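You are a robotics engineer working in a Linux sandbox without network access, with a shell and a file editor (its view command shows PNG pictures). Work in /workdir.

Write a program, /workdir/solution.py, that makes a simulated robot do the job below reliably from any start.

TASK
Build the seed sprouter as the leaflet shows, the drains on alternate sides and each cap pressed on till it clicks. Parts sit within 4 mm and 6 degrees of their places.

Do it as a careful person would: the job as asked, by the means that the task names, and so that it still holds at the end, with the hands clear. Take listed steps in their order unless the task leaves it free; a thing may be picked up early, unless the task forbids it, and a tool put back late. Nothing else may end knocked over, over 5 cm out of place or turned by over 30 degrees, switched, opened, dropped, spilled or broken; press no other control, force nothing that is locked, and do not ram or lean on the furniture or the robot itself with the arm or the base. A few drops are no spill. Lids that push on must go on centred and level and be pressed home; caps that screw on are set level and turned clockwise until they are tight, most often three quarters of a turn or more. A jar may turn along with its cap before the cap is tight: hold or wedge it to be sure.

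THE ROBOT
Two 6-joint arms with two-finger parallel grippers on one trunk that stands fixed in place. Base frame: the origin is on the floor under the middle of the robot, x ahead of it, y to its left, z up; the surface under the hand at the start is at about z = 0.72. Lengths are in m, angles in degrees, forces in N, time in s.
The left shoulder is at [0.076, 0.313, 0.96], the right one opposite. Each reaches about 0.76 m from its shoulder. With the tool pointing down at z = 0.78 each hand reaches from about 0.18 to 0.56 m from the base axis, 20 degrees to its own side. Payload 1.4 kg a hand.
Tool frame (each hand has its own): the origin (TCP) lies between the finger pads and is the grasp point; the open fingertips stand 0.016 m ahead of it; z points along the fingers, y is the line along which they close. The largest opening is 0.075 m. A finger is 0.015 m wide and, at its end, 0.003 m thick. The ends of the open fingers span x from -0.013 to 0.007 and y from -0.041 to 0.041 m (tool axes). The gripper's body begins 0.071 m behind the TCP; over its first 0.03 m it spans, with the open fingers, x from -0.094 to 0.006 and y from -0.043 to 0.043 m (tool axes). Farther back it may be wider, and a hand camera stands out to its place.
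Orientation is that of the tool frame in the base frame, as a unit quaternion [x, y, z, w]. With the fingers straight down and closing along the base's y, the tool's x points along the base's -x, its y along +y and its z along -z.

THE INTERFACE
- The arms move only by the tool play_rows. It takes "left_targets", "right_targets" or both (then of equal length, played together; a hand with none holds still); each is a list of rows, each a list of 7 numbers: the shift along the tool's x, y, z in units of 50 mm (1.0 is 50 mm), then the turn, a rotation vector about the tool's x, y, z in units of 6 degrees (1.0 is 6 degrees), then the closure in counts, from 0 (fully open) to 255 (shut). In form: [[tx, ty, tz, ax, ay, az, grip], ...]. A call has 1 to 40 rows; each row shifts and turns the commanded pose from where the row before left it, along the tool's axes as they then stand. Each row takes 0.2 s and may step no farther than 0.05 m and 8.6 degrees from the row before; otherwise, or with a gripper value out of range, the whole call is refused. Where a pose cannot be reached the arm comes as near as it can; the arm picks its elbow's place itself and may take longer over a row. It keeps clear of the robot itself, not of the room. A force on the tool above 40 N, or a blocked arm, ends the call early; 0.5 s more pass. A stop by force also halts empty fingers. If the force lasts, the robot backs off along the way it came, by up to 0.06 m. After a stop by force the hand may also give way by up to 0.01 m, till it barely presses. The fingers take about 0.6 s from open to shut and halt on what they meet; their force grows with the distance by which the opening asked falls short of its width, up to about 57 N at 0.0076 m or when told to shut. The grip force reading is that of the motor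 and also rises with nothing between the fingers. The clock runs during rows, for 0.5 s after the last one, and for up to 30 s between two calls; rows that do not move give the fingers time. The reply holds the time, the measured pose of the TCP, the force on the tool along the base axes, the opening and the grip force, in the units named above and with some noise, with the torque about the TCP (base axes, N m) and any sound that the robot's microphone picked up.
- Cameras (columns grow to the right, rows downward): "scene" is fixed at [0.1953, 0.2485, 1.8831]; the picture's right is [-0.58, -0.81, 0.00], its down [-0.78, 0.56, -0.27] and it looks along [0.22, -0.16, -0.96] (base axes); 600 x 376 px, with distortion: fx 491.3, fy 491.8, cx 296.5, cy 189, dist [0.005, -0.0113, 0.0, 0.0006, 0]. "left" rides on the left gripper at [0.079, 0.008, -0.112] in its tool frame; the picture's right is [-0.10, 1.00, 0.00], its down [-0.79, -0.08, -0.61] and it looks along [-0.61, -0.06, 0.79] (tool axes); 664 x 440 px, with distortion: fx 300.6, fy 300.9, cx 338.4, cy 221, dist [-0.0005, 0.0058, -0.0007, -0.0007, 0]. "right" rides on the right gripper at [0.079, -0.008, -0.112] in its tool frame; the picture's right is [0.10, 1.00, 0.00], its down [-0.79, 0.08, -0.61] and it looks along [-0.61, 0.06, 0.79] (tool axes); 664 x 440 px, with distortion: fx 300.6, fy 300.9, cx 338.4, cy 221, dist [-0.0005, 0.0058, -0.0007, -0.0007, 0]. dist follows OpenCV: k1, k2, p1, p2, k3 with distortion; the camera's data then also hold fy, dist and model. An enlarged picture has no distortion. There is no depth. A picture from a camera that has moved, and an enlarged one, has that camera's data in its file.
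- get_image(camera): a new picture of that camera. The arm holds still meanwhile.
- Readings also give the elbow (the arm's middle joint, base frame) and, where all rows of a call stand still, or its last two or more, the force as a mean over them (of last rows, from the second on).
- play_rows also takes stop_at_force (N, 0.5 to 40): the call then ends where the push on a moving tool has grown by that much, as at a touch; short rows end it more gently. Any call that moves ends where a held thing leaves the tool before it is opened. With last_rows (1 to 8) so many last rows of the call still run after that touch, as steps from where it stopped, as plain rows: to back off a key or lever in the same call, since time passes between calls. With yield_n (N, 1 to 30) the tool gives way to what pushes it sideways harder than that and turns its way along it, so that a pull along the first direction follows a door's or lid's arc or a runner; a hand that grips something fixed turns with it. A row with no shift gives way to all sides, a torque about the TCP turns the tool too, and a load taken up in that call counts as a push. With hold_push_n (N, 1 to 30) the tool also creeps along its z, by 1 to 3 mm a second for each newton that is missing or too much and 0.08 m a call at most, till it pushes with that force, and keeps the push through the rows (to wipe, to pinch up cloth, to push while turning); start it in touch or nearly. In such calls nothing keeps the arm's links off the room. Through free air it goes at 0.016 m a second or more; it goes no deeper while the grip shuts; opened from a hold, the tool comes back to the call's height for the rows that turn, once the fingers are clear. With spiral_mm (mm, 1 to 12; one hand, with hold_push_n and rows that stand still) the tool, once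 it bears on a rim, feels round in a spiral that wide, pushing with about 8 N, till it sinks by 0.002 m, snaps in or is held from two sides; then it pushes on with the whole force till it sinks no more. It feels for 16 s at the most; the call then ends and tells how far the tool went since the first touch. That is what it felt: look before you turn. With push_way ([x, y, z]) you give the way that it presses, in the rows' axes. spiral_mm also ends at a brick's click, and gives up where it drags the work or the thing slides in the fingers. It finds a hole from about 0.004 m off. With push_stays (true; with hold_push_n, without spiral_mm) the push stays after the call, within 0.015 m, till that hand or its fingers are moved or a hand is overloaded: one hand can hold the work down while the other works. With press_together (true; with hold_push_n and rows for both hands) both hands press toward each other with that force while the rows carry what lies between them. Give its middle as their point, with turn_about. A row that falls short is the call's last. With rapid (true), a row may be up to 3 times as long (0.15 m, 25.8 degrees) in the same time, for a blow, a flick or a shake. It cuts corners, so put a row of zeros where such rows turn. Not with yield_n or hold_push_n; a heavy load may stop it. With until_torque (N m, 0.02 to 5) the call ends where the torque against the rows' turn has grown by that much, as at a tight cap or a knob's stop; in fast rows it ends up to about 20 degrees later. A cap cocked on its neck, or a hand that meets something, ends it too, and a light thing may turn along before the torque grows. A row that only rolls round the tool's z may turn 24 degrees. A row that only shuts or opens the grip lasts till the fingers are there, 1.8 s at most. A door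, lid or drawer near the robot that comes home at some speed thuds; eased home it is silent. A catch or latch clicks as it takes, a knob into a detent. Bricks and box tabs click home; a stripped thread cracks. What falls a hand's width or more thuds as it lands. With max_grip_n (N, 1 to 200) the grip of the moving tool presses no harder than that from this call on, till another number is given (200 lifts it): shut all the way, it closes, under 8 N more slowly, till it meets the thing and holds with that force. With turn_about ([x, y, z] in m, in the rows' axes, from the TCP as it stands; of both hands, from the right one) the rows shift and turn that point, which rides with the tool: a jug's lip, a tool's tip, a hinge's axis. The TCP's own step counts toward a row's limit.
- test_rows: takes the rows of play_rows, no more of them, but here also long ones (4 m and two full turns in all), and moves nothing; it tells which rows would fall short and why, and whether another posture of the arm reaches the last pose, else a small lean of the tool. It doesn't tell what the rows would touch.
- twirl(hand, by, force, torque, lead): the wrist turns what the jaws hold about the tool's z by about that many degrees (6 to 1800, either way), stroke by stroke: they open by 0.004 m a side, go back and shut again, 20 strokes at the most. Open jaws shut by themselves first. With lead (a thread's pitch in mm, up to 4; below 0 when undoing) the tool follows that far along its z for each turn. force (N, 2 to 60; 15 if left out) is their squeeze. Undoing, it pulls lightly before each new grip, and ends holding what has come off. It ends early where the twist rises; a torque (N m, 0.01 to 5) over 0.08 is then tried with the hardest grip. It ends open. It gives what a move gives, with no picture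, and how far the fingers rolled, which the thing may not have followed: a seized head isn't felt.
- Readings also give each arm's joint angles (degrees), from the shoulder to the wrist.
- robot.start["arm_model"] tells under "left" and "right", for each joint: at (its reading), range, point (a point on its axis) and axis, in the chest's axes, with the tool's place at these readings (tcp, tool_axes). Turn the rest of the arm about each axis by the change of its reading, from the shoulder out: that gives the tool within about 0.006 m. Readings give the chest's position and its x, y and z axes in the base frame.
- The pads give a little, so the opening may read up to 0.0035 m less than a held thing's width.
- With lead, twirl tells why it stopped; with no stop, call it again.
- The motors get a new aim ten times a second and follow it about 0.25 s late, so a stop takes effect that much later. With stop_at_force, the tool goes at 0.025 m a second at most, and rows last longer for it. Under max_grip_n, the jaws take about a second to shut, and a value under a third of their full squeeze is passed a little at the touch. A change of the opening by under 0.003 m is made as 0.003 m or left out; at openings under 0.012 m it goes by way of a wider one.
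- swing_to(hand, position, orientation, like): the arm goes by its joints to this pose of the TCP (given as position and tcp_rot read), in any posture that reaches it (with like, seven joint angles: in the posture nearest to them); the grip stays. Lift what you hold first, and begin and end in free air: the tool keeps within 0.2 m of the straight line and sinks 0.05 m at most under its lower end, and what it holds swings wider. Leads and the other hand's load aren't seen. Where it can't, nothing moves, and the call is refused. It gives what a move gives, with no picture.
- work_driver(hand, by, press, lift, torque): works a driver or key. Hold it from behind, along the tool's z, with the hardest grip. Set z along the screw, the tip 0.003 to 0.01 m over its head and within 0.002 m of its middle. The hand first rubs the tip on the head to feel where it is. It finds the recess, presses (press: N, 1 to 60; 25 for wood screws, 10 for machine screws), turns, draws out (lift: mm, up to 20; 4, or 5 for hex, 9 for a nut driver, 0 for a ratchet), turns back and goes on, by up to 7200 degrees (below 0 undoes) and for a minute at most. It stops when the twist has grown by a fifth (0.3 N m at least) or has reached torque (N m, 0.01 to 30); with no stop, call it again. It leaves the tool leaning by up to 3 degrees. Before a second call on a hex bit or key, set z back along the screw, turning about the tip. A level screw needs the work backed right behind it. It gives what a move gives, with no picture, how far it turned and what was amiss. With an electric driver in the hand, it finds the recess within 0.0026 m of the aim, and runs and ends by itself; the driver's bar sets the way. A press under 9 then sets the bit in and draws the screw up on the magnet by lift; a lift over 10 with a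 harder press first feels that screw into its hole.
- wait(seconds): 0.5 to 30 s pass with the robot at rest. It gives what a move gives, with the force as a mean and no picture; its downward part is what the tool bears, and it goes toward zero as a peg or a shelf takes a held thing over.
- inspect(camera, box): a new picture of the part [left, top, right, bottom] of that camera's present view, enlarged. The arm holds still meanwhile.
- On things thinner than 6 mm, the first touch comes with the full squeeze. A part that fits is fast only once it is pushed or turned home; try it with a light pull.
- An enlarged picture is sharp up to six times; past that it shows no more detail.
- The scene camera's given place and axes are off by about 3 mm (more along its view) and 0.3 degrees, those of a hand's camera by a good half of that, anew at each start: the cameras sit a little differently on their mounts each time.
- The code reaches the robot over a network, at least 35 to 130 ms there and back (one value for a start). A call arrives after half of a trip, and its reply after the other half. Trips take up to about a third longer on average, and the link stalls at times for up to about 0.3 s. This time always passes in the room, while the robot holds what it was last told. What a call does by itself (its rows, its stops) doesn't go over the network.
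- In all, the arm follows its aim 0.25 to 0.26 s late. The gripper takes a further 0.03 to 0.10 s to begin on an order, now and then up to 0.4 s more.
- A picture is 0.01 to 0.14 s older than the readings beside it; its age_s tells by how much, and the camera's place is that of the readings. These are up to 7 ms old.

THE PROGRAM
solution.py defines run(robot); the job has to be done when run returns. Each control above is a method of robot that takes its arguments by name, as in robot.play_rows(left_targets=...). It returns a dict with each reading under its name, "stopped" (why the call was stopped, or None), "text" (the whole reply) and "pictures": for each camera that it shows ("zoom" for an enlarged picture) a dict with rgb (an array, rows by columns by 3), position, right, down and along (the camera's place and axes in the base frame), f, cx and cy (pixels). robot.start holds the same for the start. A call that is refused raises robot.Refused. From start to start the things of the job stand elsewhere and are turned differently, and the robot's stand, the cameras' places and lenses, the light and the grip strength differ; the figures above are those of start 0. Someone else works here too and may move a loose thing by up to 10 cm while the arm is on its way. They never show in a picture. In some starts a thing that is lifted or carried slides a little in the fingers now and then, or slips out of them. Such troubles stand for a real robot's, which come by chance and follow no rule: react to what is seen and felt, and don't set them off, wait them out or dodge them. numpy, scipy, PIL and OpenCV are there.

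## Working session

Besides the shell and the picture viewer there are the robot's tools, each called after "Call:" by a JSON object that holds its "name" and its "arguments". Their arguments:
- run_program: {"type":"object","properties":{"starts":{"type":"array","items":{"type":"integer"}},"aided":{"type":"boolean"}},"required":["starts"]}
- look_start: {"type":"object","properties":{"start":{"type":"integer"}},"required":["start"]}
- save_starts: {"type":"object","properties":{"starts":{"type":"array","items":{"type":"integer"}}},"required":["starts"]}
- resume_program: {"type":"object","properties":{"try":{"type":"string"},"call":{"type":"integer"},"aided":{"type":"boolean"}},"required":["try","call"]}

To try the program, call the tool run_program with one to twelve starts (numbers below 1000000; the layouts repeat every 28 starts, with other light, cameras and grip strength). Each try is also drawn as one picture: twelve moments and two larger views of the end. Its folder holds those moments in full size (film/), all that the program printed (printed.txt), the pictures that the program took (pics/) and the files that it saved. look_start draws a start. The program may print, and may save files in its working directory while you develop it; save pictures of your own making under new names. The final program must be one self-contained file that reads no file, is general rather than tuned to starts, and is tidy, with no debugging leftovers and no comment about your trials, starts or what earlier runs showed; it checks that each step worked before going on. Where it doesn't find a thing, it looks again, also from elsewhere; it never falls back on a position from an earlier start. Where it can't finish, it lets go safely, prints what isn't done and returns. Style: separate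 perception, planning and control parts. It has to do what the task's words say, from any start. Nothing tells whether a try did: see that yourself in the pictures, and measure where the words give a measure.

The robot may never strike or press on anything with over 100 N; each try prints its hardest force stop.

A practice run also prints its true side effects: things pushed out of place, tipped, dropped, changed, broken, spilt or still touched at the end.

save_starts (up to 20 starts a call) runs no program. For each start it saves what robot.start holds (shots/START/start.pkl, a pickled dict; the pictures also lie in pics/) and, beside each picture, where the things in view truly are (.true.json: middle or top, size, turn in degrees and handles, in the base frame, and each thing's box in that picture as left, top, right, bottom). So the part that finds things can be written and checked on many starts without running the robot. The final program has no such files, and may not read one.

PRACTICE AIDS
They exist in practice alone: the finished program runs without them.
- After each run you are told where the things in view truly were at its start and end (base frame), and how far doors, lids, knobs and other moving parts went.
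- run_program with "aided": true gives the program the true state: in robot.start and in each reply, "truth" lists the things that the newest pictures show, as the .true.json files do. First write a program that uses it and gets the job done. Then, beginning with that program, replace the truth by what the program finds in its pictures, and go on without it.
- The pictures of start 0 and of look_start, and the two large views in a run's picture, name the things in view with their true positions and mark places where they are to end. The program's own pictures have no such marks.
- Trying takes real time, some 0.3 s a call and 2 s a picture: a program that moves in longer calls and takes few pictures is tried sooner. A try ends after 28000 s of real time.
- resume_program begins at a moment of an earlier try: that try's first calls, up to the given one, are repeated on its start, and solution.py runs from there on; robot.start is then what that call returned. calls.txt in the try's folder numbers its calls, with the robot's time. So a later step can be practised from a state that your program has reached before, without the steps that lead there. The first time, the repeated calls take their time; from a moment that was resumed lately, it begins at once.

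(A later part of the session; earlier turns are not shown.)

```bash
cd /workdir && cat dev/p4_*.py
```

```text
class Part:
    """One part. Its frame is in the base frame, or in the tool frame while a hand holds it."""

    def __init__(self, shape, frame, states):
        self.shape, self.frame, self.states = shape, frame, states
        self.hand = None
        self.built = False


class World:
    """A Kalman filter over the parts' poses and over how far the hands and cameras are from their readings.

    A hand's error is made of offsets of its joints, a fixed offset in its own frame, and a sway
    that fades and is drawn anew as the arm moves. Its camera sits a little off its given mount.
    """

    JOINTS = np.diag((np.array([0.4, 0.7, 0.8, 0.8, 0.8, 1.5]) * DEG) ** 2)
    OFFSET = spread(4 * MM, 3 * DEG)
    SWAY = spread(2 * MM, 0.7 * DEG)
    SWAY_FADES = 45 * DEG
    MOUNT = np.eye(3) * (1.5 * MM) ** 2
    PINCHED = spread((MM, 0.3 * MM, MM), (0.5 * DEG, DEG, 0.5 * DEG))
    FIT_FLAW = spread(0.25 * MM, 0.15 * DEG)
    FIT_TRUST = 0.3

    def __init__(self, start):
        self.doubt = np.zeros((0, 0))
        self.states = {hand: self._grow(block_diag(self.JOINTS, self.OFFSET, self.SWAY)) for hand in HANDS}
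        self.states["scene"] = self._grow(spread(4 * MM, 0.3 * DEG))
        self.mount_states = {hand: self._grow(self.MOUNT) for hand in HANDS}
        self.error = np.zeros(len(self.doubt))
        self.parts, self.read, self.opening, self.force = [], {}, {}, {}
        self.note(start)
        self.lens = {camera: Picture(data, camera) for camera, data in start["pictures"].items()}
        self.given_mount = {hand: inverse(self.read[hand]) @ self.lens[hand].read_pose for hand in HANDS}

    def _grow(self, doubt):
        self.doubt = block_diag(self.doubt, doubt) if len(self.doubt) else doubt
        return np.arange(len(self.doubt) - len(doubt), len(self.doubt))

    def _remap(self, states, rows, noise):
        """Replaces these states by linear combinations of all states, plus noise."""
        change = np.eye(len(self.doubt))
        change[states] = rows
        self.doubt = change @ self.doubt @ change.T
        self.doubt[np.ix_(states, states)] += noise

    def _rows(self, states, block):
        rows = np.zeros((6, len(self.doubt)))
        rows[:, states] = block
        return rows

    def note(self, reply):
        """Takes in the readings of a reply."""
        for hand in HANDS:
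            read = pose(Rotation.from_quat(reply[hand + "_tcp_rot"]).as_matrix(), reply[hand + "_position"])
            moved = length(self.joints(hand) - ARMS[hand].solve(read)) if hand in self.read else 0.0
            if moved > 0.3 * DEG:
                kept, sway = math.exp(-moved / self.SWAY_FADES), self.states[hand][12:]
                self.error[sway] *= kept
                self._remap(sway, self._rows(sway, kept * np.eye(6)), (1 - kept ** 2) * self.SWAY)
            self.read[hand], self.opening[hand] = read, reply[hand + "_opening"]
            self.force[hand] = np.array(reply[hand + "_force"])

    def joints(self, hand):
        return ARMS[hand].solve(self.read[hand])

    def _error_basis(self, hand, read):
        turn = read[:3, :3]
        return np.hstack([ARMS[hand].jacobian(ARMS[hand].solve(read)), block_diag(turn, turn), np.eye(6)])

    def tool(self, hand, read=None):
        """Where the tool truly is, now or at another reading."""
        read = self.read[hand] if read is None else read
        return nudged(read, self._error_basis(hand, read) @ self.error[self.states[hand]])

    def reading_for(self, hand, tool):
        """The reading at which the tool is truly at this pose."""
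        read = self.read[hand]
        for _ in range(2):
            read = tool @ inverse(self.tool(hand, read)) @ read
        return read

    def mount(self, hand):
        return shifted(self.given_mount[hand], self.error[self.mount_states[hand]])

    def camera_pose(self, camera):
        if camera in HANDS:
            return self.tool(camera) @ self.mount(camera)
        return nudged(self.lens[camera].read_pose, self.error[self.states[camera]])

    def frame(self, part):
        return self.tool(part.hand) @ part.frame if part.hand else part.frame

    def bodies(self, without=()):
        return [(part.shape, self.frame(part)) for part in self.parts if part not in without]

    def loose(self, shape=None):
        return [part for part in self.parts if not part.built and not part.hand and shape in (None, part.shape)]

    def held(self, hand):
        return next((part for part in self.parts if part.hand == hand), None)

    def mask(self, picture, tools=None):
        """Marks what the arms hide in the picture, where they are or with their tools at the given poses."""
        for hand in HANDS:
            tool = (tools or {}).get(hand, self.tool(hand))
            picture.hide([apply(tool, hull) for hull in gripper_hulls(self.opening[hand])],
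                         (1.5 if hand == picture.camera else 2) * MM)
            if hand != picture.camera:
                picture.hide(ARMS[hand].hulls(ARMS[hand].solve(self.reading_for(hand, tool))), 10 * MM)
        return picture

    def view(self, camera):
        """What the camera should show now."""
        return self.mask(self.lens[camera].moved(self.camera_pose(camera)))

    def adopt(self, camera, data):
        """Makes a picture of a camera's reply."""
        picture = Picture(data, camera)
        if camera in HANDS:
            self.read[camera] = picture.read_pose @ inverse(self.given_mount[camera])
        picture.pose = self.camera_pose(camera)
        return self.mask(picture)

    def _tool_rows(self, hand, point):
        """How the states move a point that rides on a hand."""
        return self._rows(self.states[hand], lever(self.tool(hand)[:3, 3], point) @ self._error_basis(hand, self.read[hand]))

    def _camera_rows(self, camera, point):
        """How the states move a point that rides on a camera."""
        if camera not in HANDS:
            return self._rows(self.states[camera], lever(self.camera_pose(camera)[:3, 3], point))
        rows = self._tool_rows(camera, point)
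        rows[:3, self.mount_states[camera]] = self.tool(camera)[:3, :3]
        return rows

    def _part_rows(self, part):
        if not part.hand:
            return self._rows(part.states, np.eye(6))
        turn = self.tool(part.hand)[:3, :3]
        return self._rows(part.states, block_diag(turn, turn)) + self._tool_rows(part.hand, self.frame(part)[:3, 3])

    def _seen_rows(self, camera, part):
        return self._part_rows(part) - self._camera_rows(camera, self.frame(part)[:3, 3])

    def camera_doubt(self, camera, point):
        rows = self._camera_rows(camera, point)
        return rows @ self.doubt @ rows.T

    def seen_doubt(self, camera, part, slack=None):
        """The covariance of the part's pose as this camera sees it, were it loosened by the slack."""
        rows = self._seen_rows(camera, part)
        doubt = rows @ self.doubt @ rows.T + self.FIT_FLAW
        return doubt if slack is None else doubt + rows[:, part.states] @ slack @ rows[:, part.states].T

    def absorb(self, picture, part, fit):
        """Corrects all states by a fit of this part in this picture."""
        rows, information = self._seen_rows(picture.camera, part), self.FIT_TRUST * fit.information
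        pull = self.FIT_TRUST * fit.pull + information @ step_between(self.frame(part), fit.guess)
        gain = self.doubt @ rows.T @ np.linalg.inv(np.eye(6) + information @ self.seen_doubt(picture.camera, part))
        change = gain @ pull
        self.doubt -= gain @ information @ rows @ self.doubt
        self.doubt = (self.doubt + self.doubt.T) / 2
        self.error += change[:len(self.error)]
        for other in self.parts:
            other.frame = nudged(other.frame, change[other.states])
        picture.pose = self.camera_pose(picture.camera)

    def add(self, shape, frame, doubt):
        self.parts.append(Part(shape, frame, self._grow(doubt)))
        return self.parts[-1]

    def loosen(self, part, doubt):
        """The part may have moved by this much."""
        self.doubt[np.ix_(part.states, part.states)] += doubt

    def reset(self, part, frame, doubt):
        """Forgets what was known of the part's pose."""
        part.frame = frame
        self._remap(part.states, 0.0, doubt)

    def hand_over(self, part, hand):
        """From now on the part rides on this hand, or with None stands in the room, where it is now."""
        frame, rows = self.frame(part), self._part_rows(part)
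        if hand:
            back = self.tool(hand)[:3, :3].T
            rows = block_diag(back, back) @ (rows - self._tool_rows(hand, frame[:3, 3]))
            frame = inverse(self.tool(hand)) @ frame
        part.hand, part.frame = hand, frame
        self._remap(part.states, rows, 0.0)

    def pinch(self, part, hand, grasp):
        """The hand has shut on the part near this grasp, and so has centred it and laid it flat to the pads."""
        self.hand_over(part, hand)
        ideal = inverse(grasp)
        spin = np.outer(ideal[:3, 2], ideal[:3, 2]) * (part.shape is LID)
        to_part = lever(PADS, ideal[:3, 3])
        kept = to_part @ block_diag(np.diag([1.0, 0.0, 1.0]), np.diag([0.0, 1.0, 0.0]) + spin) @ np.linalg.inv(to_part)
        part.frame = nudged(ideal, kept @ step_between(ideal, part.frame))
        noise = self.PINCHED + block_diag(np.zeros((3, 3)), spin * (2 * DEG) ** 2)
        self._remap(part.states, self._rows(part.states, kept), to_part @ noise @ to_part.T)


def slide(part, scale=1.0):
    """How far a held part may have slid between the pads."""
    to_part = lever(PADS, part.frame[:3, 3])
    return to_part @ spread((3 * MM, 0.3 * MM, 3 * MM), (0.4 * DEG, 5 * DEG, 0.4 * DEG)) @ to_part.T * scale ** 2


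def on_table(shape, shift, turn):
    """The doubt about a part that stands level, if it may be shifted and turned by this much."""
    return spread((shift, shift, 0.15 * MM), (0.1 * DEG, 0.1 * DEG, turn if shape.period else 0.1 * DEG))


def nudge(part):
    """How far a standing part may have been pushed."""
    return on_table(part.shape, 3 * MM, 2 * DEG)


def shown_share(picture, shape, frame, others=()):
    """The share of the part's main edges, of those facing the camera, that the picture should show."""
    eye = apply(inverse(frame), picture.eye)
    points, _, kinds = shape.edges(eye)
    facing = (kinds[~shape.hides(points, eye)] == MAIN).sum()
    return (visible_edges(picture, shape, frame, others)[2] == MAIN).sum() / max(facing, 1)


class Eyes:
    """Takes pictures, finds parts in them and keeps the world up to date."""

    FEWEST, FEWEST_TO_MOVE = 16, 36

    def __init__(self, robot, world):
        self.robot, self.world = robot, world

    def picture(self, camera):
        return self.world.adopt(camera, self.robot.get_image(camera=camera)["pictures"][camera])

    def close_up(self, camera, points, margin):
        """An enlarged picture round these points, as far as they are in view."""
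        view = self.world.view(camera)
        size = np.array([view.width, view.height], float)
        pixels = view.project(points)
        pad = margin * view.focal[0] / length(points.mean(0) - view.eye)
        low, high = np.clip(pixels.min(0) - pad, 0, size), np.clip(pixels.max(0) + pad, 0, size)
        half = size / 2 * np.clip(((high - low) / size).max(), 1 / 6, 1)
        if half[0] > 0.45 * size[0]:
            return self.picture(camera)
        middle = np.clip((low + high) / 2, half, size - half)
        box = [int(round(value)) for value in np.r_[middle - half, middle + half]]
        return self.world.adopt(camera, self.robot.inspect(camera=camera, box=box)["pictures"]["zoom"])

    def fit(self, picture, part, slack=None, least=0.5):
        """Fits a known part. Tells whether it was there, or None if too little of it should show.

        Slack is how far the part may have been displaced; it counts only if the picture speaks for it.
        """
        world = self.world
        frame, others = world.frame(part), world.bodies(without=[part])
        fit = fit_edges(picture, part.shape, frame, 2 * world.seen_doubt(picture.camera, part), others)
        fewest = self.FEWEST if part.shape in CAPS else self.FEWEST_TO_MOVE
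        if slack is not None and fit.seen >= fewest and fit.main < 0.88:
            wider = fit_edges(picture, part.shape, frame, 2 * world.seen_doubt(picture.camera, part, slack), others)
            if wider.seen >= fewest and wider.main > max(fit.main + 0.1, least + 0.08):
                world.loosen(part, slack)
                fit = wider
        if fit.seen < (self.FEWEST if fit.main >= least else fewest):
            return None
        if fit.main < least:
            return False
        world.absorb(picture, part, fit)
        return True

    def look(self, camera, part, slack=None, least=0.5):
        """Measures the part in an enlarged picture. Tells what fit tells."""
        world = self.world
        points, _, kinds = visible_edges(world.view(camera), part.shape, world.frame(part), world.bodies(without=[part]))
        if (kinds == MAIN).sum() < self.FEWEST:
            return None
        sway = np.sqrt(np.diag(world.seen_doubt(camera, part, slack))[:3]).max()
        return self.fit(self.close_up(camera, points, 5 * MM + 2.5 * sway), part, slack, least)

    def compare(self, camera, part, base):
        """Measures a held part and the base under it in one picture. Tells what fit tells of each."""
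        corners = np.vstack([apply(self.world.frame(each), each.shape.corners) for each in (part, base)])
        picture = self.close_up(camera, corners, 8 * MM)
        there = self.fit(picture, base, nudge(base))
        return self.fit(picture, part, slide(part)), there

    def follow(self, camera, top):
        """Seeks the stack's top part round its last place, and moves all built parts with it. Tells whether it was found."""
        world, picture = self.world, self.picture(camera)
        stack = [part for part in world.parts if part.built or part is top]
        height = FLOOR * MM if top.shape is LID else top.shape.size[2]
        for _, frame in TopView(picture, top.frame[2, 3] + height).rectangles(64 * MM, 64 * MM, 8):
            turn = wrap(yaw_of(frame) - yaw_of(top.frame), 90 * DEG)
            guess = upright(*frame[:2, 3], top.frame[2, 3], yaw_of(top.frame) + turn)
            fit = fit_edges(picture, top.shape, guess, spread(5 * MM, (DEG, DEG, 3 * DEG)), world.bodies(without=stack))
            if length((guess - top.frame)[:3, 3]) < 0.14 and fit.seen >= 60 and fit.main > 0.75 and fit.minor > 0.45:
                change = levelled(fit.frame, 0.0) @ inverse(levelled(top.frame, 0.0))
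                for part in stack:
                    part.frame = change @ part.frame
                    world.loosen(part, nudge(part))
                return True
        return False

    def in_view(self, camera, part):
        """Whether the camera should see enough of a standing part to tell if it is there."""
        return self._well_shown(self.world.view(camera), part.shape, part.frame, [part], 0.4)

    def scan(self, camera, wanted):
        """Looks over all that the camera shows for the wanted shapes, and adds those it finds."""
        world, picture = self.world, self.picture(camera)
        known, wanted, masks = list(world.parts), list(wanted), colour_masks(picture)
        self._confirm_all(picture, rectangle_sightings(picture, masks, set(wanted)), wanted)
        known = [part for part in known if part.shape not in CAPS and self._well_shown(picture, part.shape, world.frame(part), [part])]
        for part in sorted(known, key=lambda part: length(world.frame(part)[:3, 3] - picture.eye))[:2]:
            self.look(camera, part)
        picture.pose = world.camera_pose(camera)
        self._confirm_all(picture, cap_sightings(picture, masks, set(wanted)), wanted)

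    def _confirm_all(self, picture, sightings, wanted):
        for sighting in sightings:
            if sighting[0] in wanted and self._confirm(picture, *sighting):
                wanted.remove(sighting[0])

    def _well_shown(self, picture, shape, frame, without=(), share=0.62):
        way = frame[:3, 3] - picture.eye
        return -way[2] > 0.42 * length(way) and shown_share(picture, shape, frame, self.world.bodies(without)) > share

    def _confirm(self, picture, shape, pixel, height, yaw):
        """Checks a sighting, first in its own picture and then in an enlarged one, and adds the part."""
        world = self.world
        picture.pose = world.camera_pose(picture.camera)
        place = picture.on_level(pixel, TABLE + height)[0]
        guess = upright(place[0], place[1], TABLE, yaw)
        unsure = world.camera_doubt(picture.camera, place)
        if self._taken(shape, guess, math.sqrt(unsure[0, 0] + unsure[1, 1])) or not self._well_shown(picture, shape, guess):
            return False
        ray = (place - picture.eye) / (place - picture.eye)[2]
        doubt = 2 * block_diag(np.outer(ray, ray) * unsure[2, 2], unsure[3:5, 3:5], 0.0)
        doubt += spread((4 * MM, 4 * MM, 0.5 * MM), (0.2 * DEG, 0.2 * DEG, 3 * DEG))
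        if shape not in CAPS:
            rough = fit_edges(picture, shape, guess, doubt, world.bodies())
            if rough.main < 0.45:
                return False
            guess, doubt = rough.frame, np.linalg.inv(0.03 * rough.information + np.linalg.inv(doubt))
        close = self.close_up(picture.camera, apply(guess, shape.corners), 10 * MM)
        fit = fit_edges(close, shape, guess, doubt, world.bodies())
        if shape in TRAYS:
            fits = sorted((fit_edges(close, shape, fit.frame @ pose(rot_z(turn * 90 * DEG)), spread(MM, 0.5 * DEG), world.bodies())
                           for turn in range(4)), key=lambda fit: -fit.rings)
            if fits[0].rings < 1.4 * fits[1].rings:
                return False
            fit = fits[0]
        if fit.seen < 30 or fit.main < 0.66 or shape not in CAPS and fit.minor < 0.45:
            return False
        world.absorb(close, world.add(shape, levelled(fit.frame, TABLE), on_table(shape, 60 * MM, 20 * DEG)), fit)
        return True

    def _taken(self, shape, frame, doubt):
        """Whether a known part stands at that place."""
        for other, other_frame in self.world.bodies():
            apart = length((frame - other_frame)[:2, 3])
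            if apart < 0.4 * (shape.size[0] + other.size[0]) + (2 * doubt if other is shape else 0):
                return True
        return False
```

```bash
cd /workdir && cat dev/p5_*.py
```

```text
# ======================================================================================
# Planning
# ======================================================================================

PICK_HEIGHTS = np.array([0, 30, 70]) * MM
FAR = 80 * MM
DEAREST = 14.0
# Leans and rolls at which the rubber of the fingertips, and not their hard shell, bears on a level face.
DRAG_STANCES = {shape: [(lean, roll) for lean in leans for roll in (-110, -90, 90, 110)]
                for shape, leans in ((LID, (30, 38, 45, 52)), (SIPHON_CAP, (54, 58)), (VENT_CAP, (54, 58)))}
# Grasps that cost this much hold by the very tips, and serve only to bring a part nearer.
FRAIL = 5.0


def pads_at(point, heading, lean):
    """The tool pose that has the middle of the pads at this point (mm and degrees)."""
    return tool_pose(np.array(point) * MM, heading * DEG, lean * DEG) @ pose(None, -PADS)


def tips_at(point, heading, lean, roll):
    """The tool pose that has the lowest place of the shut fingertips at this point (lean and roll in degrees)."""
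    tool = tool_pose(point, heading, lean * DEG) @ pose(rot_z(roll * DEG))
    heights = FINGERTIPS @ tool[2, :3]
    return tool @ pose(None, -FINGERTIPS[heights < heights.min() + 1.5 * MM].mean(0))


class Grasps:
    """The ways to hold a shape. Tools holds poses in the part's frame, by grasp and by turn of symmetry."""

    def __init__(self, shape, width, ways):
        self.width = width * MM
        self.approach, self.release = self.width + 15 * MM, max(self.width + 8 * MM, 14 * MM)
        self.turns = np.array([pose(rot_z(turn)) for turn in np.arange(0, 359 * DEG, shape.period or 15 * DEG)])
        self.tools = self.turns[None] @ np.array([tool for tool, _ in ways])[:, None]
        self.costs = np.array([cost for _, cost in ways])


@functools.lru_cache(maxsize=None)
def grasps_of(shape):
    leans = (0, 10, 20, 30, 38, 45, 49, 52, 55)
    if shape in TRAYS:
        stances = ((0, 30), (10, 30), (20, 30), (30, 30), (36, 31), (40, 33), (43, 35), (47, 35))
        return Grasps(shape, 3, [(pose(rot_z(side * DEG)) @ pads_at((offset, 63.5, height), heading, lean),
                                  (lean / 40) ** 2 + (offset / 45) ** 2)
                                 for side in (0, 90, 180, 270) for heading in (0, 180)
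                                 for offset in (-45, -38, -22, 0, 22, 38, 45) for lean, height in stances])
    if shape is DIVIDER:
        return Grasps(shape, 3, [(pads_at((0, offset, 17), 90, lean), (lean / 35) ** 2 + (offset / 25) ** 2)
                                 for offset in (-22, -11, 0, 11, 22) for lean in leans])
    if shape is LID:
        return Grasps(shape, 32, [(pads_at((0, 0, 24.5), heading, lean), (lean / 45) ** 2)
                                  for heading in range(0, 90, 10) for lean in leans + (58,)])
    height = 15 if shape is SIPHON_CAP else 13
    ways = [(pads_at((0, 0, height), 0, lean), (lean / 30) ** 2) for lean in leans]
    ways += [(pads_at((-short, 0, height + 1), 0, lean), FRAIL + short / 3) for short in (2.5, 5) for lean in (53, 55, 56.5)]
    return Grasps(shape, shape.size[0] / MM, ways)


class Seat:
    """Where a part is to go: a pose on a base part, or on the table when there is no base.

    Gates are the heights over the seat just before the part meets an edge that it has to pass, from
    the top down. At the entry's height it is free.
    """

    def __init__(self, base, offset, gates, entry):
        self.base, self.offset, self.gates, self.entry = base, offset, gates, entry
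        self.heights = np.array([0.0, gates[-1], entry, max(entry, 45 * MM)])

    @property
    def frame(self):
        return self.base.frame @ self.offset if self.base else self.offset

    def turned(self, turn):
        return Seat(self.base, self.offset @ turn, self.gates, self.entry)


def table_seat(frame):
    return Seat(None, frame, [6 * MM], PICK_HEIGHTS[-1])


def seat_on(base, shape, side):
    """The seat of a shape on this base. For a tray, side is the bearing of its drain in degrees."""
    if shape is DIVIDER:
        return Seat(base, upright(0, 0, FLOOR * MM), [35 * MM, 25.5 * MM], 60 * MM)
    if shape is SIPHON_CAP:
        return Seat(base, upright(DRAIN * MM, 0, FLOOR * MM), [16 * MM], 55 * MM)
    if shape is VENT_CAP:
        return Seat(base, upright(0, 0, 30 * MM), [13.5 * MM], 38 * MM)
    turn = 0 if side is None else 90 * round(wrap(side * DEG - yaw_of(base.frame)) / (90 * DEG))
    return Seat(base, upright(0, 0, base.shape.size[2] - FOOT * MM, turn * DEG), [11 * MM], 35 * MM)


class Source:
    """Where a part can be had: a loose part itself, or a divider in a slot of the holder, which then stays behind."""

    def __init__(self, part, slot=None):
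        self.part, self.shape, self.offset, self.rest = part, part.shape, pose(), None
        if slot is not None:
            self.shape, self.offset = DIVIDER, upright(slot * MM, 0, 8 * MM)
            self.rest = holder_shape(tuple(other for other in part.shape.slots if other != slot))

    @property
    def frame(self):
        return self.part.frame @ self.offset


class Carry:
    """One hand takes a part with a grasp (the tool in the part's frame) and brings it to a seat."""

    def __init__(self, cost, hand, grasp, seat):
        self.cost, self.hand, self.grasp, self.seat = cost, hand, grasp, seat


def gaps(points, bodies, table=True):
    """Each point's distance from the nearest body or the table, up to FAR."""
    flat = points.reshape(-1, 3)
    result, low, high = np.minimum(flat[:, 2] - TABLE + FAR * (not table), FAR), flat.min(0), flat.max(0)
    for shape, frame in bodies:
        corners = apply(frame, shape.corners)
        if np.all(corners.max(0) > low - FAR) and np.all(corners.min(0) < high + FAR):
            local = apply(inverse(frame), flat)
            near = (np.abs(local - shape.middle) < shape.size / 2 + FAR).all(1)
            if near.any():
                result[near] = np.minimum(result[near], shape.distance(local[near]))
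    return result.reshape(points.shape[:-1])


class Planner:
    """Chooses grasps, lookouts and routes. It keeps the arms over the ground that the parts stood on."""

    def __init__(self, world):
        self.world = world
        self.ground = np.array([(x, y) for x in (-0.2, 0.3) for y in (-0.45, 0.45)])
        self.fence = None
        self.setbacks = 0
        self.dice = np.random.default_rng(0)

    def mark_ground(self):
        """Adds the parts' present places to the ground that is known to be free of tall things."""
        self.ground = np.vstack([self.ground] + [apply(part.frame, part.shape.corners)[:, :2] for part in self.world.loose()])
        self.fence = ConvexHull(self.ground).equations

    def overhang(self, points):
        """How far beyond the known ground the points are."""
        if self.fence is None:
            return np.zeros(points.shape[:-1])
        return (points[..., :2] @ self.fence[:, :2].T + self.fence[:, 2]).max(-1)

    def _error(self, hand):
        return inverse(self.world.read[hand]) @ self.world.tool(hand)

    def joints(self, hand, tools):
        return ARMS[hand].solve(tools @ inverse(self._error(hand)))

    def cloud(self, hand, joints, opening, load=None, stride=1):
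        """For each posture the points that cover arm, gripper and load, and the room each needs."""
        points, room = (values[::stride] for values in gripper_cloud(round(opening, 3)))
        if load:
            outline = apply(load.frame, load.shape.points[load.shape.kinds != RING][::3])
            points, room = np.vstack([points, outline]), np.r_[room, np.zeros(len(outline))]
        balls = ARMS[hand].balls(joints)
        points = apply(ARMS[hand].chain(joints)[0] @ self._error(hand), points)
        return np.concatenate([points, balls], 1), np.r_[room, np.full(balls.shape[1], LINK_RADIUS)]

    def arm_gaps(self, hand, joints):
        """A function that gives the distance of points from this arm in any of these postures."""
        points, room = self.cloud(hand, joints, self.world.opening[hand], self.world.held(hand), stride=3)
        trees = [(cKDTree(points[:, chosen].reshape(-1, 3)), radius)
                 for chosen, radius in ((room < LINK_RADIUS, 8 * MM), (room >= LINK_RADIUS, 1.4 * LINK_RADIUS))]
        return lambda places: np.min([tree.query(places, distance_upper_bound=0.22)[0] - radius for tree, radius in trees], 0)

    def clearance(self, hand):
        """How far the arm and its load are from the table and the parts."""
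        world, load = self.world, self.world.held(hand)
        points, room = self.cloud(hand, world.joints(hand)[None], world.opening[hand], load, stride=3)
        return (gaps(points, world.bodies(without=[load])) - room).min()

    def strain(self, hand, tools, heights=(0.0,)):
        """The cost of the postures for each tool pose raised by these heights; infinite out of reach."""
        joints = self.joints(hand, np.stack([shifted(tools, height * UP) for height in heights]))
        slack = ARMS[hand].slack(joints).min(0) / DEG
        cost = 2 * np.maximum(1 - slack / 22, 0) ** 2 + (joints[0, ..., 5] / 2.2) ** 2 + (joints[0, ..., 4] / 1.2) ** 2
        return np.where(slack > 2, cost, np.inf)

    def risk(self, hand, tool, heights, opening, bodies, least=-MM):
        """The cost of how near the hand comes to things on its way straight down to this pose."""
        points, room = self.cloud(hand, self.joints(hand, np.stack([shifted(tool, height * UP) for height in heights])), opening)
        gap = (gaps(points, bodies + [(STAND, pose())]) - room).min()
        beyond = max((self.overhang(points) + room).max() - 10 * MM, 0)
        return np.inf if gap < least or beyond > 70 * MM else 4 * math.exp(-gap / (3 * MM)) + (beyond / (30 * MM)) ** 2

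    def _safest(self, hand, tools, strains, heights, opening, bodies, bound):
        """Of these tool poses the one of least strain and risk, as cost and index."""
        best = (np.inf, None)
        for index in np.argsort(strains):
            if strains[index] >= min(bound, best[0]):
                break
            best = min(best, (strains[index] + self.risk(hand, tools[index], heights, opening, bodies), index), key=lambda pair: pair[0])
        return best

    def carry(self, shape, start, seat, bodies, bound=np.inf):
        """The best single carry from start to the seat, or None. Bodies are the other parts."""
        grasps, best = grasps_of(shape), None
        picks, places = start @ grasps.tools, seat.frame @ grasps.tools
        for hand in HANDS:
            taking, leaving = self.strain(hand, picks, PICK_HEIGHTS), self.strain(hand, places, seat.heights)
            least = np.where(bool(seat.base) & (grasps.costs >= FRAIL), np.inf, grasps.costs + taking.min(1) + leaving.min(1))
            for way in np.argsort(least):
                if least[way] >= bound:
                    break
                cost, pick = self._safest(hand, picks[way], taking[way], PICK_HEIGHTS, grasps.approach,
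                                          bodies + [(shape, start)], bound - least[way] + taking[way].min())
                if pick is None or cost == np.inf:
                    continue
                cost += grasps.costs[way]
                more, place = self._safest(hand, places[way], leaving[way], seat.heights, grasps.release,
                                           bodies + [(shape, seat.frame)], bound - cost)
                if cost + more < bound:
                    bound = cost + more
                    best = Carry(bound, hand, grasps.tools[way, pick], seat.turned(grasps.turns[place] @ grasps.turns[pick].T))
        return best

    def placing(self, part, seats):
        """Of these seats, turned in any way that suits the held part, the one that its hand reaches best; or None."""
        grasps, bodies = grasps_of(part.shape), self.world.bodies(without=[part])
        seats = [seat.turned(turn) for seat in seats for turn in grasps.turns]
        tools = [seat.frame @ inverse(part.frame) for seat in seats]
        strains = [self.strain(part.hand, tool, seat.heights) for seat, tool in zip(seats, tools)]
        best, bound = None, np.inf
        for index in np.argsort(strains):
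            if strains[index] >= bound:
                break
            cost = strains[index] + self.risk(part.hand, tools[index], seats[index].heights, grasps.release, bodies, -2 * MM)
            if cost < bound:
                best, bound = seats[index], cost
        return best

    def rests(self, shape, near, bodies):
        """Seats on free places of the table."""
        return [table_seat(upright(spot[0], spot[1], TABLE, yaw)) for spot in self.free_spots(shape, near, bodies)
                for yaw in np.arange(0, shape.period or DEG, 45 * DEG)]

    def free_spots(self, shape, near, bodies):
        """A few places on the table, well within reach, with room for the part whichever way it is turned."""
        grid = np.array([(x, y, TABLE + 15 * MM) for x in np.arange(0.28, 0.64, 0.02) for y in np.arange(-0.4, 0.56, 0.02)])
        radius = length(shape.size[:2]) / 2
        room = np.min([other.distance(apply(inverse(frame), grid)) - (45 * MM if other in (DISH, *CAPS) else 30 * MM)
                       for other, frame in bodies], 0)
        grid = grid[(room > radius - 15 * MM * (shape not in CAPS)) & (self.overhang(grid) < -radius)]
        reach = np.min([np.linalg.norm(grid[:, :2] - arm.base[:2], axis=1) for arm in ARMS.values()], 0)
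        spots = []
        for spot in grid[np.argsort(np.abs(reach - 0.38) + 0.2 * np.linalg.norm(grid - near, axis=1))]:
            if len(spots) < 4 and all(length(spot - other) > 0.09 for other in spots):
                spots.append(spot)
        return spots

    def relay(self, shape, start, seat, bodies, bound=np.inf):
        """The first carry of the best way that sets the part down on the table once, or None."""
        best, detour = None, 2.5
        for rest in self.rests(shape, start[:3, 3], bodies):
            second = self.carry(shape, rest.frame, seat, bodies, bound - detour)
            first = second and self.carry(shape, start, rest, bodies, bound - detour - second.cost)
            if first:
                first.cost = bound = first.cost + second.cost + detour
                best = first
        return best

    def sources(self, shape):
        """Where a part of this shape can be had. One that was left badly seated on the stack comes first."""
        found = [Source(part) for part in self.world.loose(shape)]
        if shape is DIVIDER and not found:
            found = [Source(part, slot) for part in self.world.loose() if part.shape.colour == "wood" for slot in part.shape.slots]
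        return [source for source in found if source.frame[2, 3] > TABLE + 25 * MM] or found

    def fetch(self, shape, seat):
        """The best source for the seat, and the carry that takes the part there or to a halfway rest; or twice None."""
        best, bound = (None, None), DEAREST
        for plan in (self.carry,) if shape is DIVIDER else (self.carry, self.relay):
            for source in self.sources(shape):
                bodies = self.world.bodies(without=[source.part]) + [(source.rest, source.part.frame)] * bool(source.rest)
                carry = plan(shape, source.frame, seat, bodies, bound)
                if carry:
                    best, bound = (source, carry), carry.cost
        return best

    def within_reach(self, shape, frame, bodies):
        """Whether a hand could take a part that stands there, among these bodies."""
        grasps = grasps_of(shape)
        picks = (frame @ grasps.tools[grasps.costs < FRAIL]).reshape(-1, 4, 4)
        bodies = bodies + [(shape, frame)]
        for hand in HANDS:
            strains = self.strain(hand, picks, PICK_HEIGHTS)
            if any(self.risk(hand, picks[index], PICK_HEIGHTS, grasps.approach, bodies) < 3
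                   for index in np.argsort(strains)[:np.isfinite(strains).sum()]):
                return True
        return False

    def rescue(self, part, later):
        """The best carry of the part to a place on the table where the later bodies won't bar it, or None."""
        bodies, best = self.world.bodies(without=[part]), None
        for rest in self.rests(part.shape, part.frame[:3, 3], bodies):
            if self.within_reach(part.shape, rest.frame, later):
                best = self.carry(part.shape, part.frame, rest, bodies, best.cost if best else DEAREST + FRAIL) or best
        return best

    def drag(self, part, later):
        """The best way to draw a lid or cap within reach by pressing on it with the fingertips, as a carry; or None."""
        bodies, best, bound = self.world.bodies(without=[part]), None, DEAREST
        outline = apply(part.frame, part.shape.points)
        for hand, aside, distance in itertools.product(HANDS, (0, -25, 25, -50, 50), (45 * MM, 70 * MM, 95 * MM)):
            bearing = math.atan2(*(part.frame[:3, 3] - ARMS[hand].base)[1::-1])
            way = -rot_z(bearing + aside * DEG)[:, 0]
            end = shifted(part.frame, distance * way)
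            room = gaps(outline + np.linspace(0.2, 1.1, 10)[:, None, None] * distance * way, bodies, table=False).min()
            spot = part.frame[:3, 3] + part.shape.size[2] * UP - 4 * MM * way
            if part.shape is LID:
                corners = apply(part.frame, [(x * 46 * MM, y * 46 * MM, FLOOR * MM) for x in (-1, 1) for y in (-1, 1)])
                spot = corners[np.argmax(corners @ way)]
            tools = np.array([tips_at(spot, bearing, lean, roll) for lean, roll in DRAG_STANCES[part.shape]])
            costs = self.strain(hand, tools, PICK_HEIGHTS) + [(lean / 40) ** 2 for lean, _ in DRAG_STANCES[part.shape]]
            costs += (aside / 40) ** 2 + distance / (50 * MM) + 4 * math.exp(-room / (10 * MM))
            if room > 4 * MM and costs.min() < bound and self.within_reach(part.shape, shifted(end, -10 * MM * way), later):
                for tool, cost in zip(tools[costs < bound], costs[costs < bound]):
                    cost += max(self.risk(hand, shifted(tool, share * distance * way), PICK_HEIGHTS, 0.0, bodies) for share in (0, 0.5, 1))
                    if cost < bound:
                        best, bound = Carry(cost, hand, inverse(part.frame) @ tool, table_seat(end)), cost
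        return best

    def lookout(self, hand, part, seat):
        """A pose from which this hand's camera watches the other hand bring the part to its seat, or None."""
        world, worker = self.world, part.hand
        frames = np.stack([shifted(seat.frame, height * UP) for height in seat.heights])
        tools = frames @ inverse(part.frame)
        apart = self.arm_gaps(worker, np.vstack([self.joints(worker, tools), world.joints(worker)]))
        target = frames[1, :3, 3] + part.shape.middle / 2
        bearing = math.atan2(*(target - ARMS[hand].base)[1::-1])
        along = (tools[1] @ world.mount(worker))[:3, 3] - target
        along = math.atan2(along[1], along[0])
        poses, costs = [], []
        for side, slope, distance, turn, above in itertools.product(range(-75, 76, 15), (32, 42, 52, 62), (0.23, 0.28, 0.33, 0.39),
                                                                    (-26, 0, 26), (10, 22)):
            heading = bearing + side * DEG
            tool = tool_pose(target, heading + turn * DEG, (52 - slope + above) * DEG)
            sight = rot_z(heading) @ rot_y(slope * DEG)[:, 0]
            poses.append(shifted(tool, -distance * sight - tool[:3, :3] @ world.mount(hand)[:3, 3]))
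            costs.append(8 * (distance - 0.23) + ((slope - 46) / 22) ** 2 + math.cos(heading - along) ** 2 * (part.shape not in TRAYS))
        poses = np.array(poses)
        costs = np.array(costs) + self.strain(hand, poses) + self.dice.uniform(0, min(self.setbacks, 3), len(costs))
        bodies, best, bound = world.bodies(without=[part]), None, np.inf
        for index in np.argsort(costs):
            if costs[index] >= bound:
                break
            points, room = self.cloud(hand, self.joints(hand, poses[index][None]), 0.0, stride=4)
            between = (apart(points) - 1.4 * room).min()
            if between < 18 * MM or (self.overhang(points) + room).max() > 30 * MM \
                    or (gaps(points, bodies + [(STAND, pose())]) - room).min() < 35 * MM:
                continue
            view = world.mask(world.lens[hand].moved(poses[index] @ world.mount(hand)), {hand: poses[index], worker: tools[1]})
            cost = costs[index] + 4 * (1 - shown_share(view, part.shape, frames[1], bodies))
            cost += 3 * (1 - shown_share(view, seat.base.shape, seat.base.frame))
            cost += (3 + 3 * self.setbacks) * max(1 - between / (70 * MM), 0) ** 2
            if cost < bound and self.route(hand, world.reading_for(hand, poses[index])) is not None:
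                best, bound = poses[index], cost
        return best

    def route(self, hand, reading):
        """Readings that lead the hand, with what it holds, through free air to this one; or None."""
        world, arm, other = self.world, ARMS[hand], other_hand(hand)
        load, start, goal = world.held(hand), world.joints(hand), arm.solve(reading)
        bodies = world.bodies(without=[load, world.held(other)]) + [(STAND, pose())]
        apart = self.arm_gaps(other, world.joints(other)[None])

        def leg(first, last):
            return np.linspace(first, last, 2 + int(np.abs(last - first).max() / (3 * DEG)))

        def measure(joints):
            points, room = self.cloud(hand, joints, world.opening[hand], load, stride=4)
            gap = np.minimum(gaps(points, bodies), apart(points) - 5 * MM) - room
            return gap.min(), (self.overhang(points) + room).max()

        def lack(first, last):
            gap, beyond = measure(leg(first, last))
            return max(least - gap, 0.3 * (beyond - most), 0.0)

        def detours(joints):
            vias = [joints] + [np.clip(joints + np.array([0, back, fold, -back - fold, 0, 0]) * DEG, arm.LOW + 3 * DEG, arm.HIGH - 3 * DEG)
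                               for back in (-7, -15, -26, -40, -58) for fold in (-15, 0, 15, 35)]
            return [(via, lack(joints, via)) for via in vias]

        if measure(goal[None])[0] < 0:
            return None
        ends = measure(np.stack([start, goal]))
        least, most = min(25 * MM, ends[0] - 2 * MM), max(ends[1], 0) + 12 * MM
        best, bound = None, 1.0 + (least - min(6 * MM, least)) / (5 * MM) * 3
        ways = [(length(a - start) + length(b - a) + length(goal - b) - length(goal - start), max(lack_a, lack_b), a, b)
                for (a, lack_a), (b, lack_b) in itertools.product(detours(start), detours(goal))] if lack(start, goal) else [(0, 0, start, goal)]
        bound += 2
        for extra, lacking, a, b in sorted(ways, key=lambda way: way[0] + 600 * way[1]):
            if extra + 600 * lacking >= bound:
                break
            cost = extra + 600 * max(lacking, lack(a, b))
            if cost < bound:
                best, bound = np.vstack([leg(start, a), leg(a, b), leg(b, goal)]), cost
        return None if best is None else arm.chain(best)[0]
```

```bash
cd /workdir && cat dev/p6_*.py dev/trace.py
```

```text
# ======================================================================================
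# Control
# ======================================================================================


class Mishap(Exception):
    """Something went wrong that another attempt may mend."""


def size_of(miss, radius=0.07):
    """How far a step moves a thing of this radius, with its height counting half."""
    return max(length(miss[:2]), abs(miss[2]) / 2, radius * length(miss[3:]))


class Motion:
    """Moves one arm at a time. In free air a hand is taken to be at its aim; in touch the aim is kept."""

    ROW_SHIFT, ROW_TURN, ROWS = 46 * MM, 8.2 * DEG, 40
    HOP = 8 * MM

    def __init__(self, robot, world, planner):
        self.robot, self.world, self.planner = robot, world, planner
        self.closure = {hand: 0 for hand in HANDS}
        self.aims = {}
        self.clicked = False

    def play(self, hand, steps):
        """Plays steps (shift and turn in the tool's axes), and listens."""
        rows = [[float(v) for v in np.r_[step[:3] / (50 * MM), step[3:] / (6 * DEG)]] + [self.closure[hand]] for step in steps]
        try:
            reply = self.robot.play_rows(**{hand + "_targets": rows})
        except self.robot.Refused as refusal:
            raise Mishap(f"a move of the {hand} arm was refused: {refusal}") from refusal
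        self.world.note(reply)
        heard = [line for line in reply["text"].splitlines() if line.startswith("heard")]
        self.clicked |= any(word in line for line in heard for word in ("snap", "click"))
        if reply["stopped"]:
            self.aims.pop(hand, None)
            raise Mishap(f"the {hand} arm was stopped: {reply['stopped']}")
        if "would meet the other arm" in reply["text"]:
            raise Mishap("the arms are in each other's way")

    def aim(self, hand):
        return self.aims.get(hand, self.world.read[hand])

    def lag(self, hand):
        """How far the tool stays over its aim, because something bears it."""
        return (self.world.read[hand] - self.aim(hand))[2, 3]

    def walk(self, hand, aims, in_touch=False):
        """Leads the aim through these poses, a row for each."""
        frames = [self.aim(hand)] + list(aims)
        steps = [step_between(pose(), inverse(a) @ b) for a, b in zip(frames, frames[1:])]
        self.aims.pop(hand, None)
        for first in range(0, len(steps), self.ROWS):
            self.play(hand, steps[first:first + self.ROWS])
        if in_touch:
            self.aims[hand] = frames[-1]

    def eased(self, frames, pace):
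        """Poses, one for a row, that pass along these frames, easing in and out."""
        steps = [step_between(a, b) for a, b in zip(frames, frames[1:])]
        effort = np.r_[0, np.cumsum([max(length(s[:3]) / self.ROW_SHIFT, length(s[3:]) / self.ROW_TURN, 1e-6) for s in steps])]
        shares = np.linspace(0, 1, 3 + int(1.5 * effort[-1] / pace))[1:]
        marks = np.interp(effort[-1] * (shares - np.sin(2 * math.pi * shares) / (4 * math.pi)), effort, np.arange(len(frames)))
        indices = np.minimum(marks.astype(int), len(steps) - 1)
        return [nudged(frames[index], (mark - index) * steps[index]) for index, mark in zip(indices, marks)]

    def settle(self, hand, tool, within, tries=2):
        """Brings the tool to this pose, always from above, so that the joints' friction acts the same way."""
        goal = self.world.reading_for(hand, tool)
        for _ in range(tries):
            read = self.world.read[hand]
            if size_of(step_between(read, goal)) < within:
                break
            over = shifted(goal, self.HOP * UP)
            pause = [over] if over[2, 3] > read[2, 3] else []
            self.walk(hand, self.eased([self.aim(hand), over], 0.35) + pause + self.eased([over, goal], 0.2))

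    def lift(self, hand, height):
        read = self.world.read[hand]
        self.walk(hand, self.eased([self.aim(hand), read, shifted(read, height * UP)], 0.35))

    def sink(self, hand, depth, aside=np.zeros(3)):
        """Aims the tool down by a small depth, after a small shift aside."""
        self.walk(hand, [shifted(self.aim(hand), aside - share * depth * UP) for share in (0.5, 1.0)], in_touch=True)

    def push(self, hand, readings, force):
        """Passes along these readings with a push straight down, by aiming each soft joint as far beyond as it gives."""
        aims = [ARMS[hand].straining(reading, -force * UP) for reading in readings]
        self.walk(hand, self.eased([self.aim(hand), *aims], 0.3), in_touch=True)

    def travel(self, hand, tool):
        """Brings the tool through free air to this pose."""
        read, goal = self.world.read[hand], self.world.reading_for(hand, tool)
        if size_of(step_between(read, goal), 0.15) > 8 * MM:
            route = self.planner.route(hand, goal)
            if route is None:
                raise Mishap(f"no free way for the {hand} arm")
            self.walk(hand, self.eased([self.aim(hand), *route], 1.0))

    def grip(self, hand, opening):
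        closure = int(round(255 * (1 - opening / WIDEST)))
        if closure != self.closure[hand]:
            self.closure[hand] = closure
            self.play(hand, np.zeros((2, 6)))


# ---- dev tracing ----
import pickle, time, traceback, os
_T=open('trace.txt','w'); _S={'n':0,'t':0.0,'truth':{},'job':None}
def log(*a): print('%4d %6.1f'%(_S['n'],_S['t']),*a,file=_T,flush=True)
def fmt(step): return '[%s|%s]'%(' '.join('%.1f'%x for x in step[:3]/MM),' '.join('%.1f'%x for x in step[3:]/DEG))
def where(F): return '(%.0f,%.0f,%.1f y%.1f t%.1f)'%(F[0,3]/MM,F[1,3]/MM,(F[2,3]-TABLE)/MM,yaw_of(F)/DEG,tilt_of(F)/DEG)
class _Spy:
    def __init__(s,r): s._r=r; s.start=r.start; s.Refused=r.Refused
    def __getattr__(s,name):
        f=getattr(s._r,name)
        def g(**k):
            r=f(**k); _S['n']+=1; _S['t']=r.get('time_s',_S['t'])
            if 'truth' in r: _S['truth']=r['truth']
            if name=='play_rows':
                _S.setdefault('plays',[]).append((_S['n'],k,{a:b for a,b in r.items() if a not in ('pictures','text','truth')}))
                h='left' if 'left_targets' in k else 'right'; rows=np.array(k[h+'_targets']); o={a:b for a,b in k.items() if not a.endswith('_targets')}
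                log('   play',h[0],len(rows),'d=%.1f'%(np.linalg.norm(rows[:,:3].sum(0))*50),'g%d'%rows[-1,6],'(%.1f %.1f %.1f)'%tuple((np.array(r[h+'_position'])-TABLE*UP)/MM),'F',r[h+'_force'],'o=%.1f'%(r[h+'_opening']/MM),o or '',r['stopped'] or '')
                extra=[l for l in r['text'].split('\n') if not l.startswith(('left_','right_','chest','time_s')) and 'joints allow' not in l]
                if any(extra): log('   TEXT',' / '.join(extra)[:600])
            return r
        return g
_fit0=fit_edges
def fit_edges(picture,shape,guess,doubt,others=()):
    f=_fit0(picture,shape,guess,doubt,others)
    log('     fit',picture.camera[0],'x%.1f'%(picture.focal[0]/(491 if picture.camera=='scene' else 300)),shape.name,'n%d m%.2f %.2f r%.2f'%(f.seen,f.main,f.minor,f.rings),fmt(step_between(guess,f.frame)),'sd',fmt(np.sqrt(np.diag(doubt))))
    _S.setdefault('fits',[]).append((_S['n'],picture.camera,picture.pose.copy(),np.packbits(picture.hidden),shape.name,getattr(shape,'slots',None),guess.copy(),doubt.copy(),f.frame.copy(),[(o.name,getattr(o,'slots',None),F.copy()) for o,F in others],bool(picture.lens.any())))
    return f
def _wrap(cls,name,before=None,after=None):
    if not hasattr(cls,name): return
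    f=getattr(cls,name)
    def g(self,*a,**k):
        if before: log(before(self,*a,**k))
        r=f(self,*a,**k)
        if after: log(after(self,r,*a,**k))
        return r
    setattr(cls,name,g)
def _rel(j,part,seat): return fmt(j.miss(part,seat))
_wrap(World,'add',after=lambda w,r,*a,**k:'ADD %s %s'%(r.shape.name,where(r.frame)))
_wrap(Handler,'take',before=lambda j,s,c:'TAKE %s %s %s lean %.0f cost %.1f %s'%(s.shape.name,where(s.frame),c.hand,math.acos(-c.grasp[2,2])/DEG,c.cost,'' if c.seat.base else 'RELAY'),
      after=lambda j,r,s,c:' held off plan %s'%fmt(step_between(inverse(c.grasp),r.frame)))
_wrap(Handler,'drag',before=lambda j,p,c:'DRAG %s %s %s lean %.0f cost %.1f to %s'%(p.shape.name,where(p.frame),c.hand,math.acos(-c.grasp[2,2])/DEG,c.cost,where(c.seat.frame)))
_wrap(Handler,'install',before=lambda j,p,s:'INSTALL %s on %s'%(p.shape.name,where(s.base.frame)),after=lambda j,r,p,s:'DONE %s rel %s at %s'%(p.shape.name,_rel(j,p,s),where(p.frame)))
_wrap(Handler,'bring',before=lambda j,p,s,h,*a,**k:'  bring to %.1f from %s'%(h/MM,_rel(j,p,s)))
_wrap(Handler,'lower',before=lambda j,p,s,*a:'  LOWER from %s in hand %s'%(_rel(j,p,s),where(p.frame)),after=lambda j,r,p,s,*a:'  lowered %s lag %.1f'%(_rel(j,p,s),j.motion.lag(p.hand)/MM))
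_wrap(Handler,'press',after=lambda j,r,h:'  PRESSED clicked %s'%(j.motion.clicked))
_wrap(Handler,'let_go',before=lambda j,p,s,*a,**k:'  let go at %s'%_rel(j,p,s))
_wrap(Motion,'push',after=lambda m,r,h,R,f:'  pushed %.1f F %s drift %s'%(f,m.world.force[h],fmt(step_between(R[-1],m.world.read[h]))))
_wrap(World,'loosen',before=lambda w,p,d:'     loosen %s %.1f'%(p.shape.name,math.sqrt(np.diag(d)[:3].max())/MM))
_wrap(Scout,'survey',after=lambda j,r:'SURVEY missing %s errors %s\n'%([s.name for s in j.missing],[fmt(step_between(j.world.read[h],j.world.tool(h))) for h in HANDS])+'\n'.join('      %s %s'%(p.shape.name,where(p.frame)) for p in j.world.parts))
_wrap(Planner,'lookout',after=lambda P,r,h,p,s:'  lookout none' if r is None else '  lookout %s'%np.round(((r@P.world.mount(h))[:3,3]-s.frame[:3,3])/MM))
_wrap(Handler,'plumb',after=lambda j,r,w,b:'  PLUMB %s'%np.round(r[:2]/MM,1))
_wrap(Job,'run',after=lambda j,r:'END stack '+' '.join('%s(%.1f,%.1f)'%(p.shape.name[:4],*((p.frame-[q for q in j.world.parts if q.shape is DISH][0].frame)[:2,3]/MM)) for p in j.stack))
_mi=Mishap.__init__
def _mish(self,*a): _mi(self,*a); log('MISHAP',*a)
Mishap.__init__=_mish
_run0=run
def run(robot):
    t0=time.process_time()
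    try: _run0(_Spy(robot))
    except BaseException: log(traceback.format_exc()); raise
    finally:
        import zlib
        open('plays.bin','wb').write(zlib.compress(pickle.dumps((_S.get('plays',[]),{a:b for a,b in robot.start.items() if a not in ('pictures','text','truth')}))))
        open('fits.bin','wb').write(zlib.compress(pickle.dumps(_S.get('fits',[])))); log('END cpu %.0f'%(time.process_time()-t0))
```

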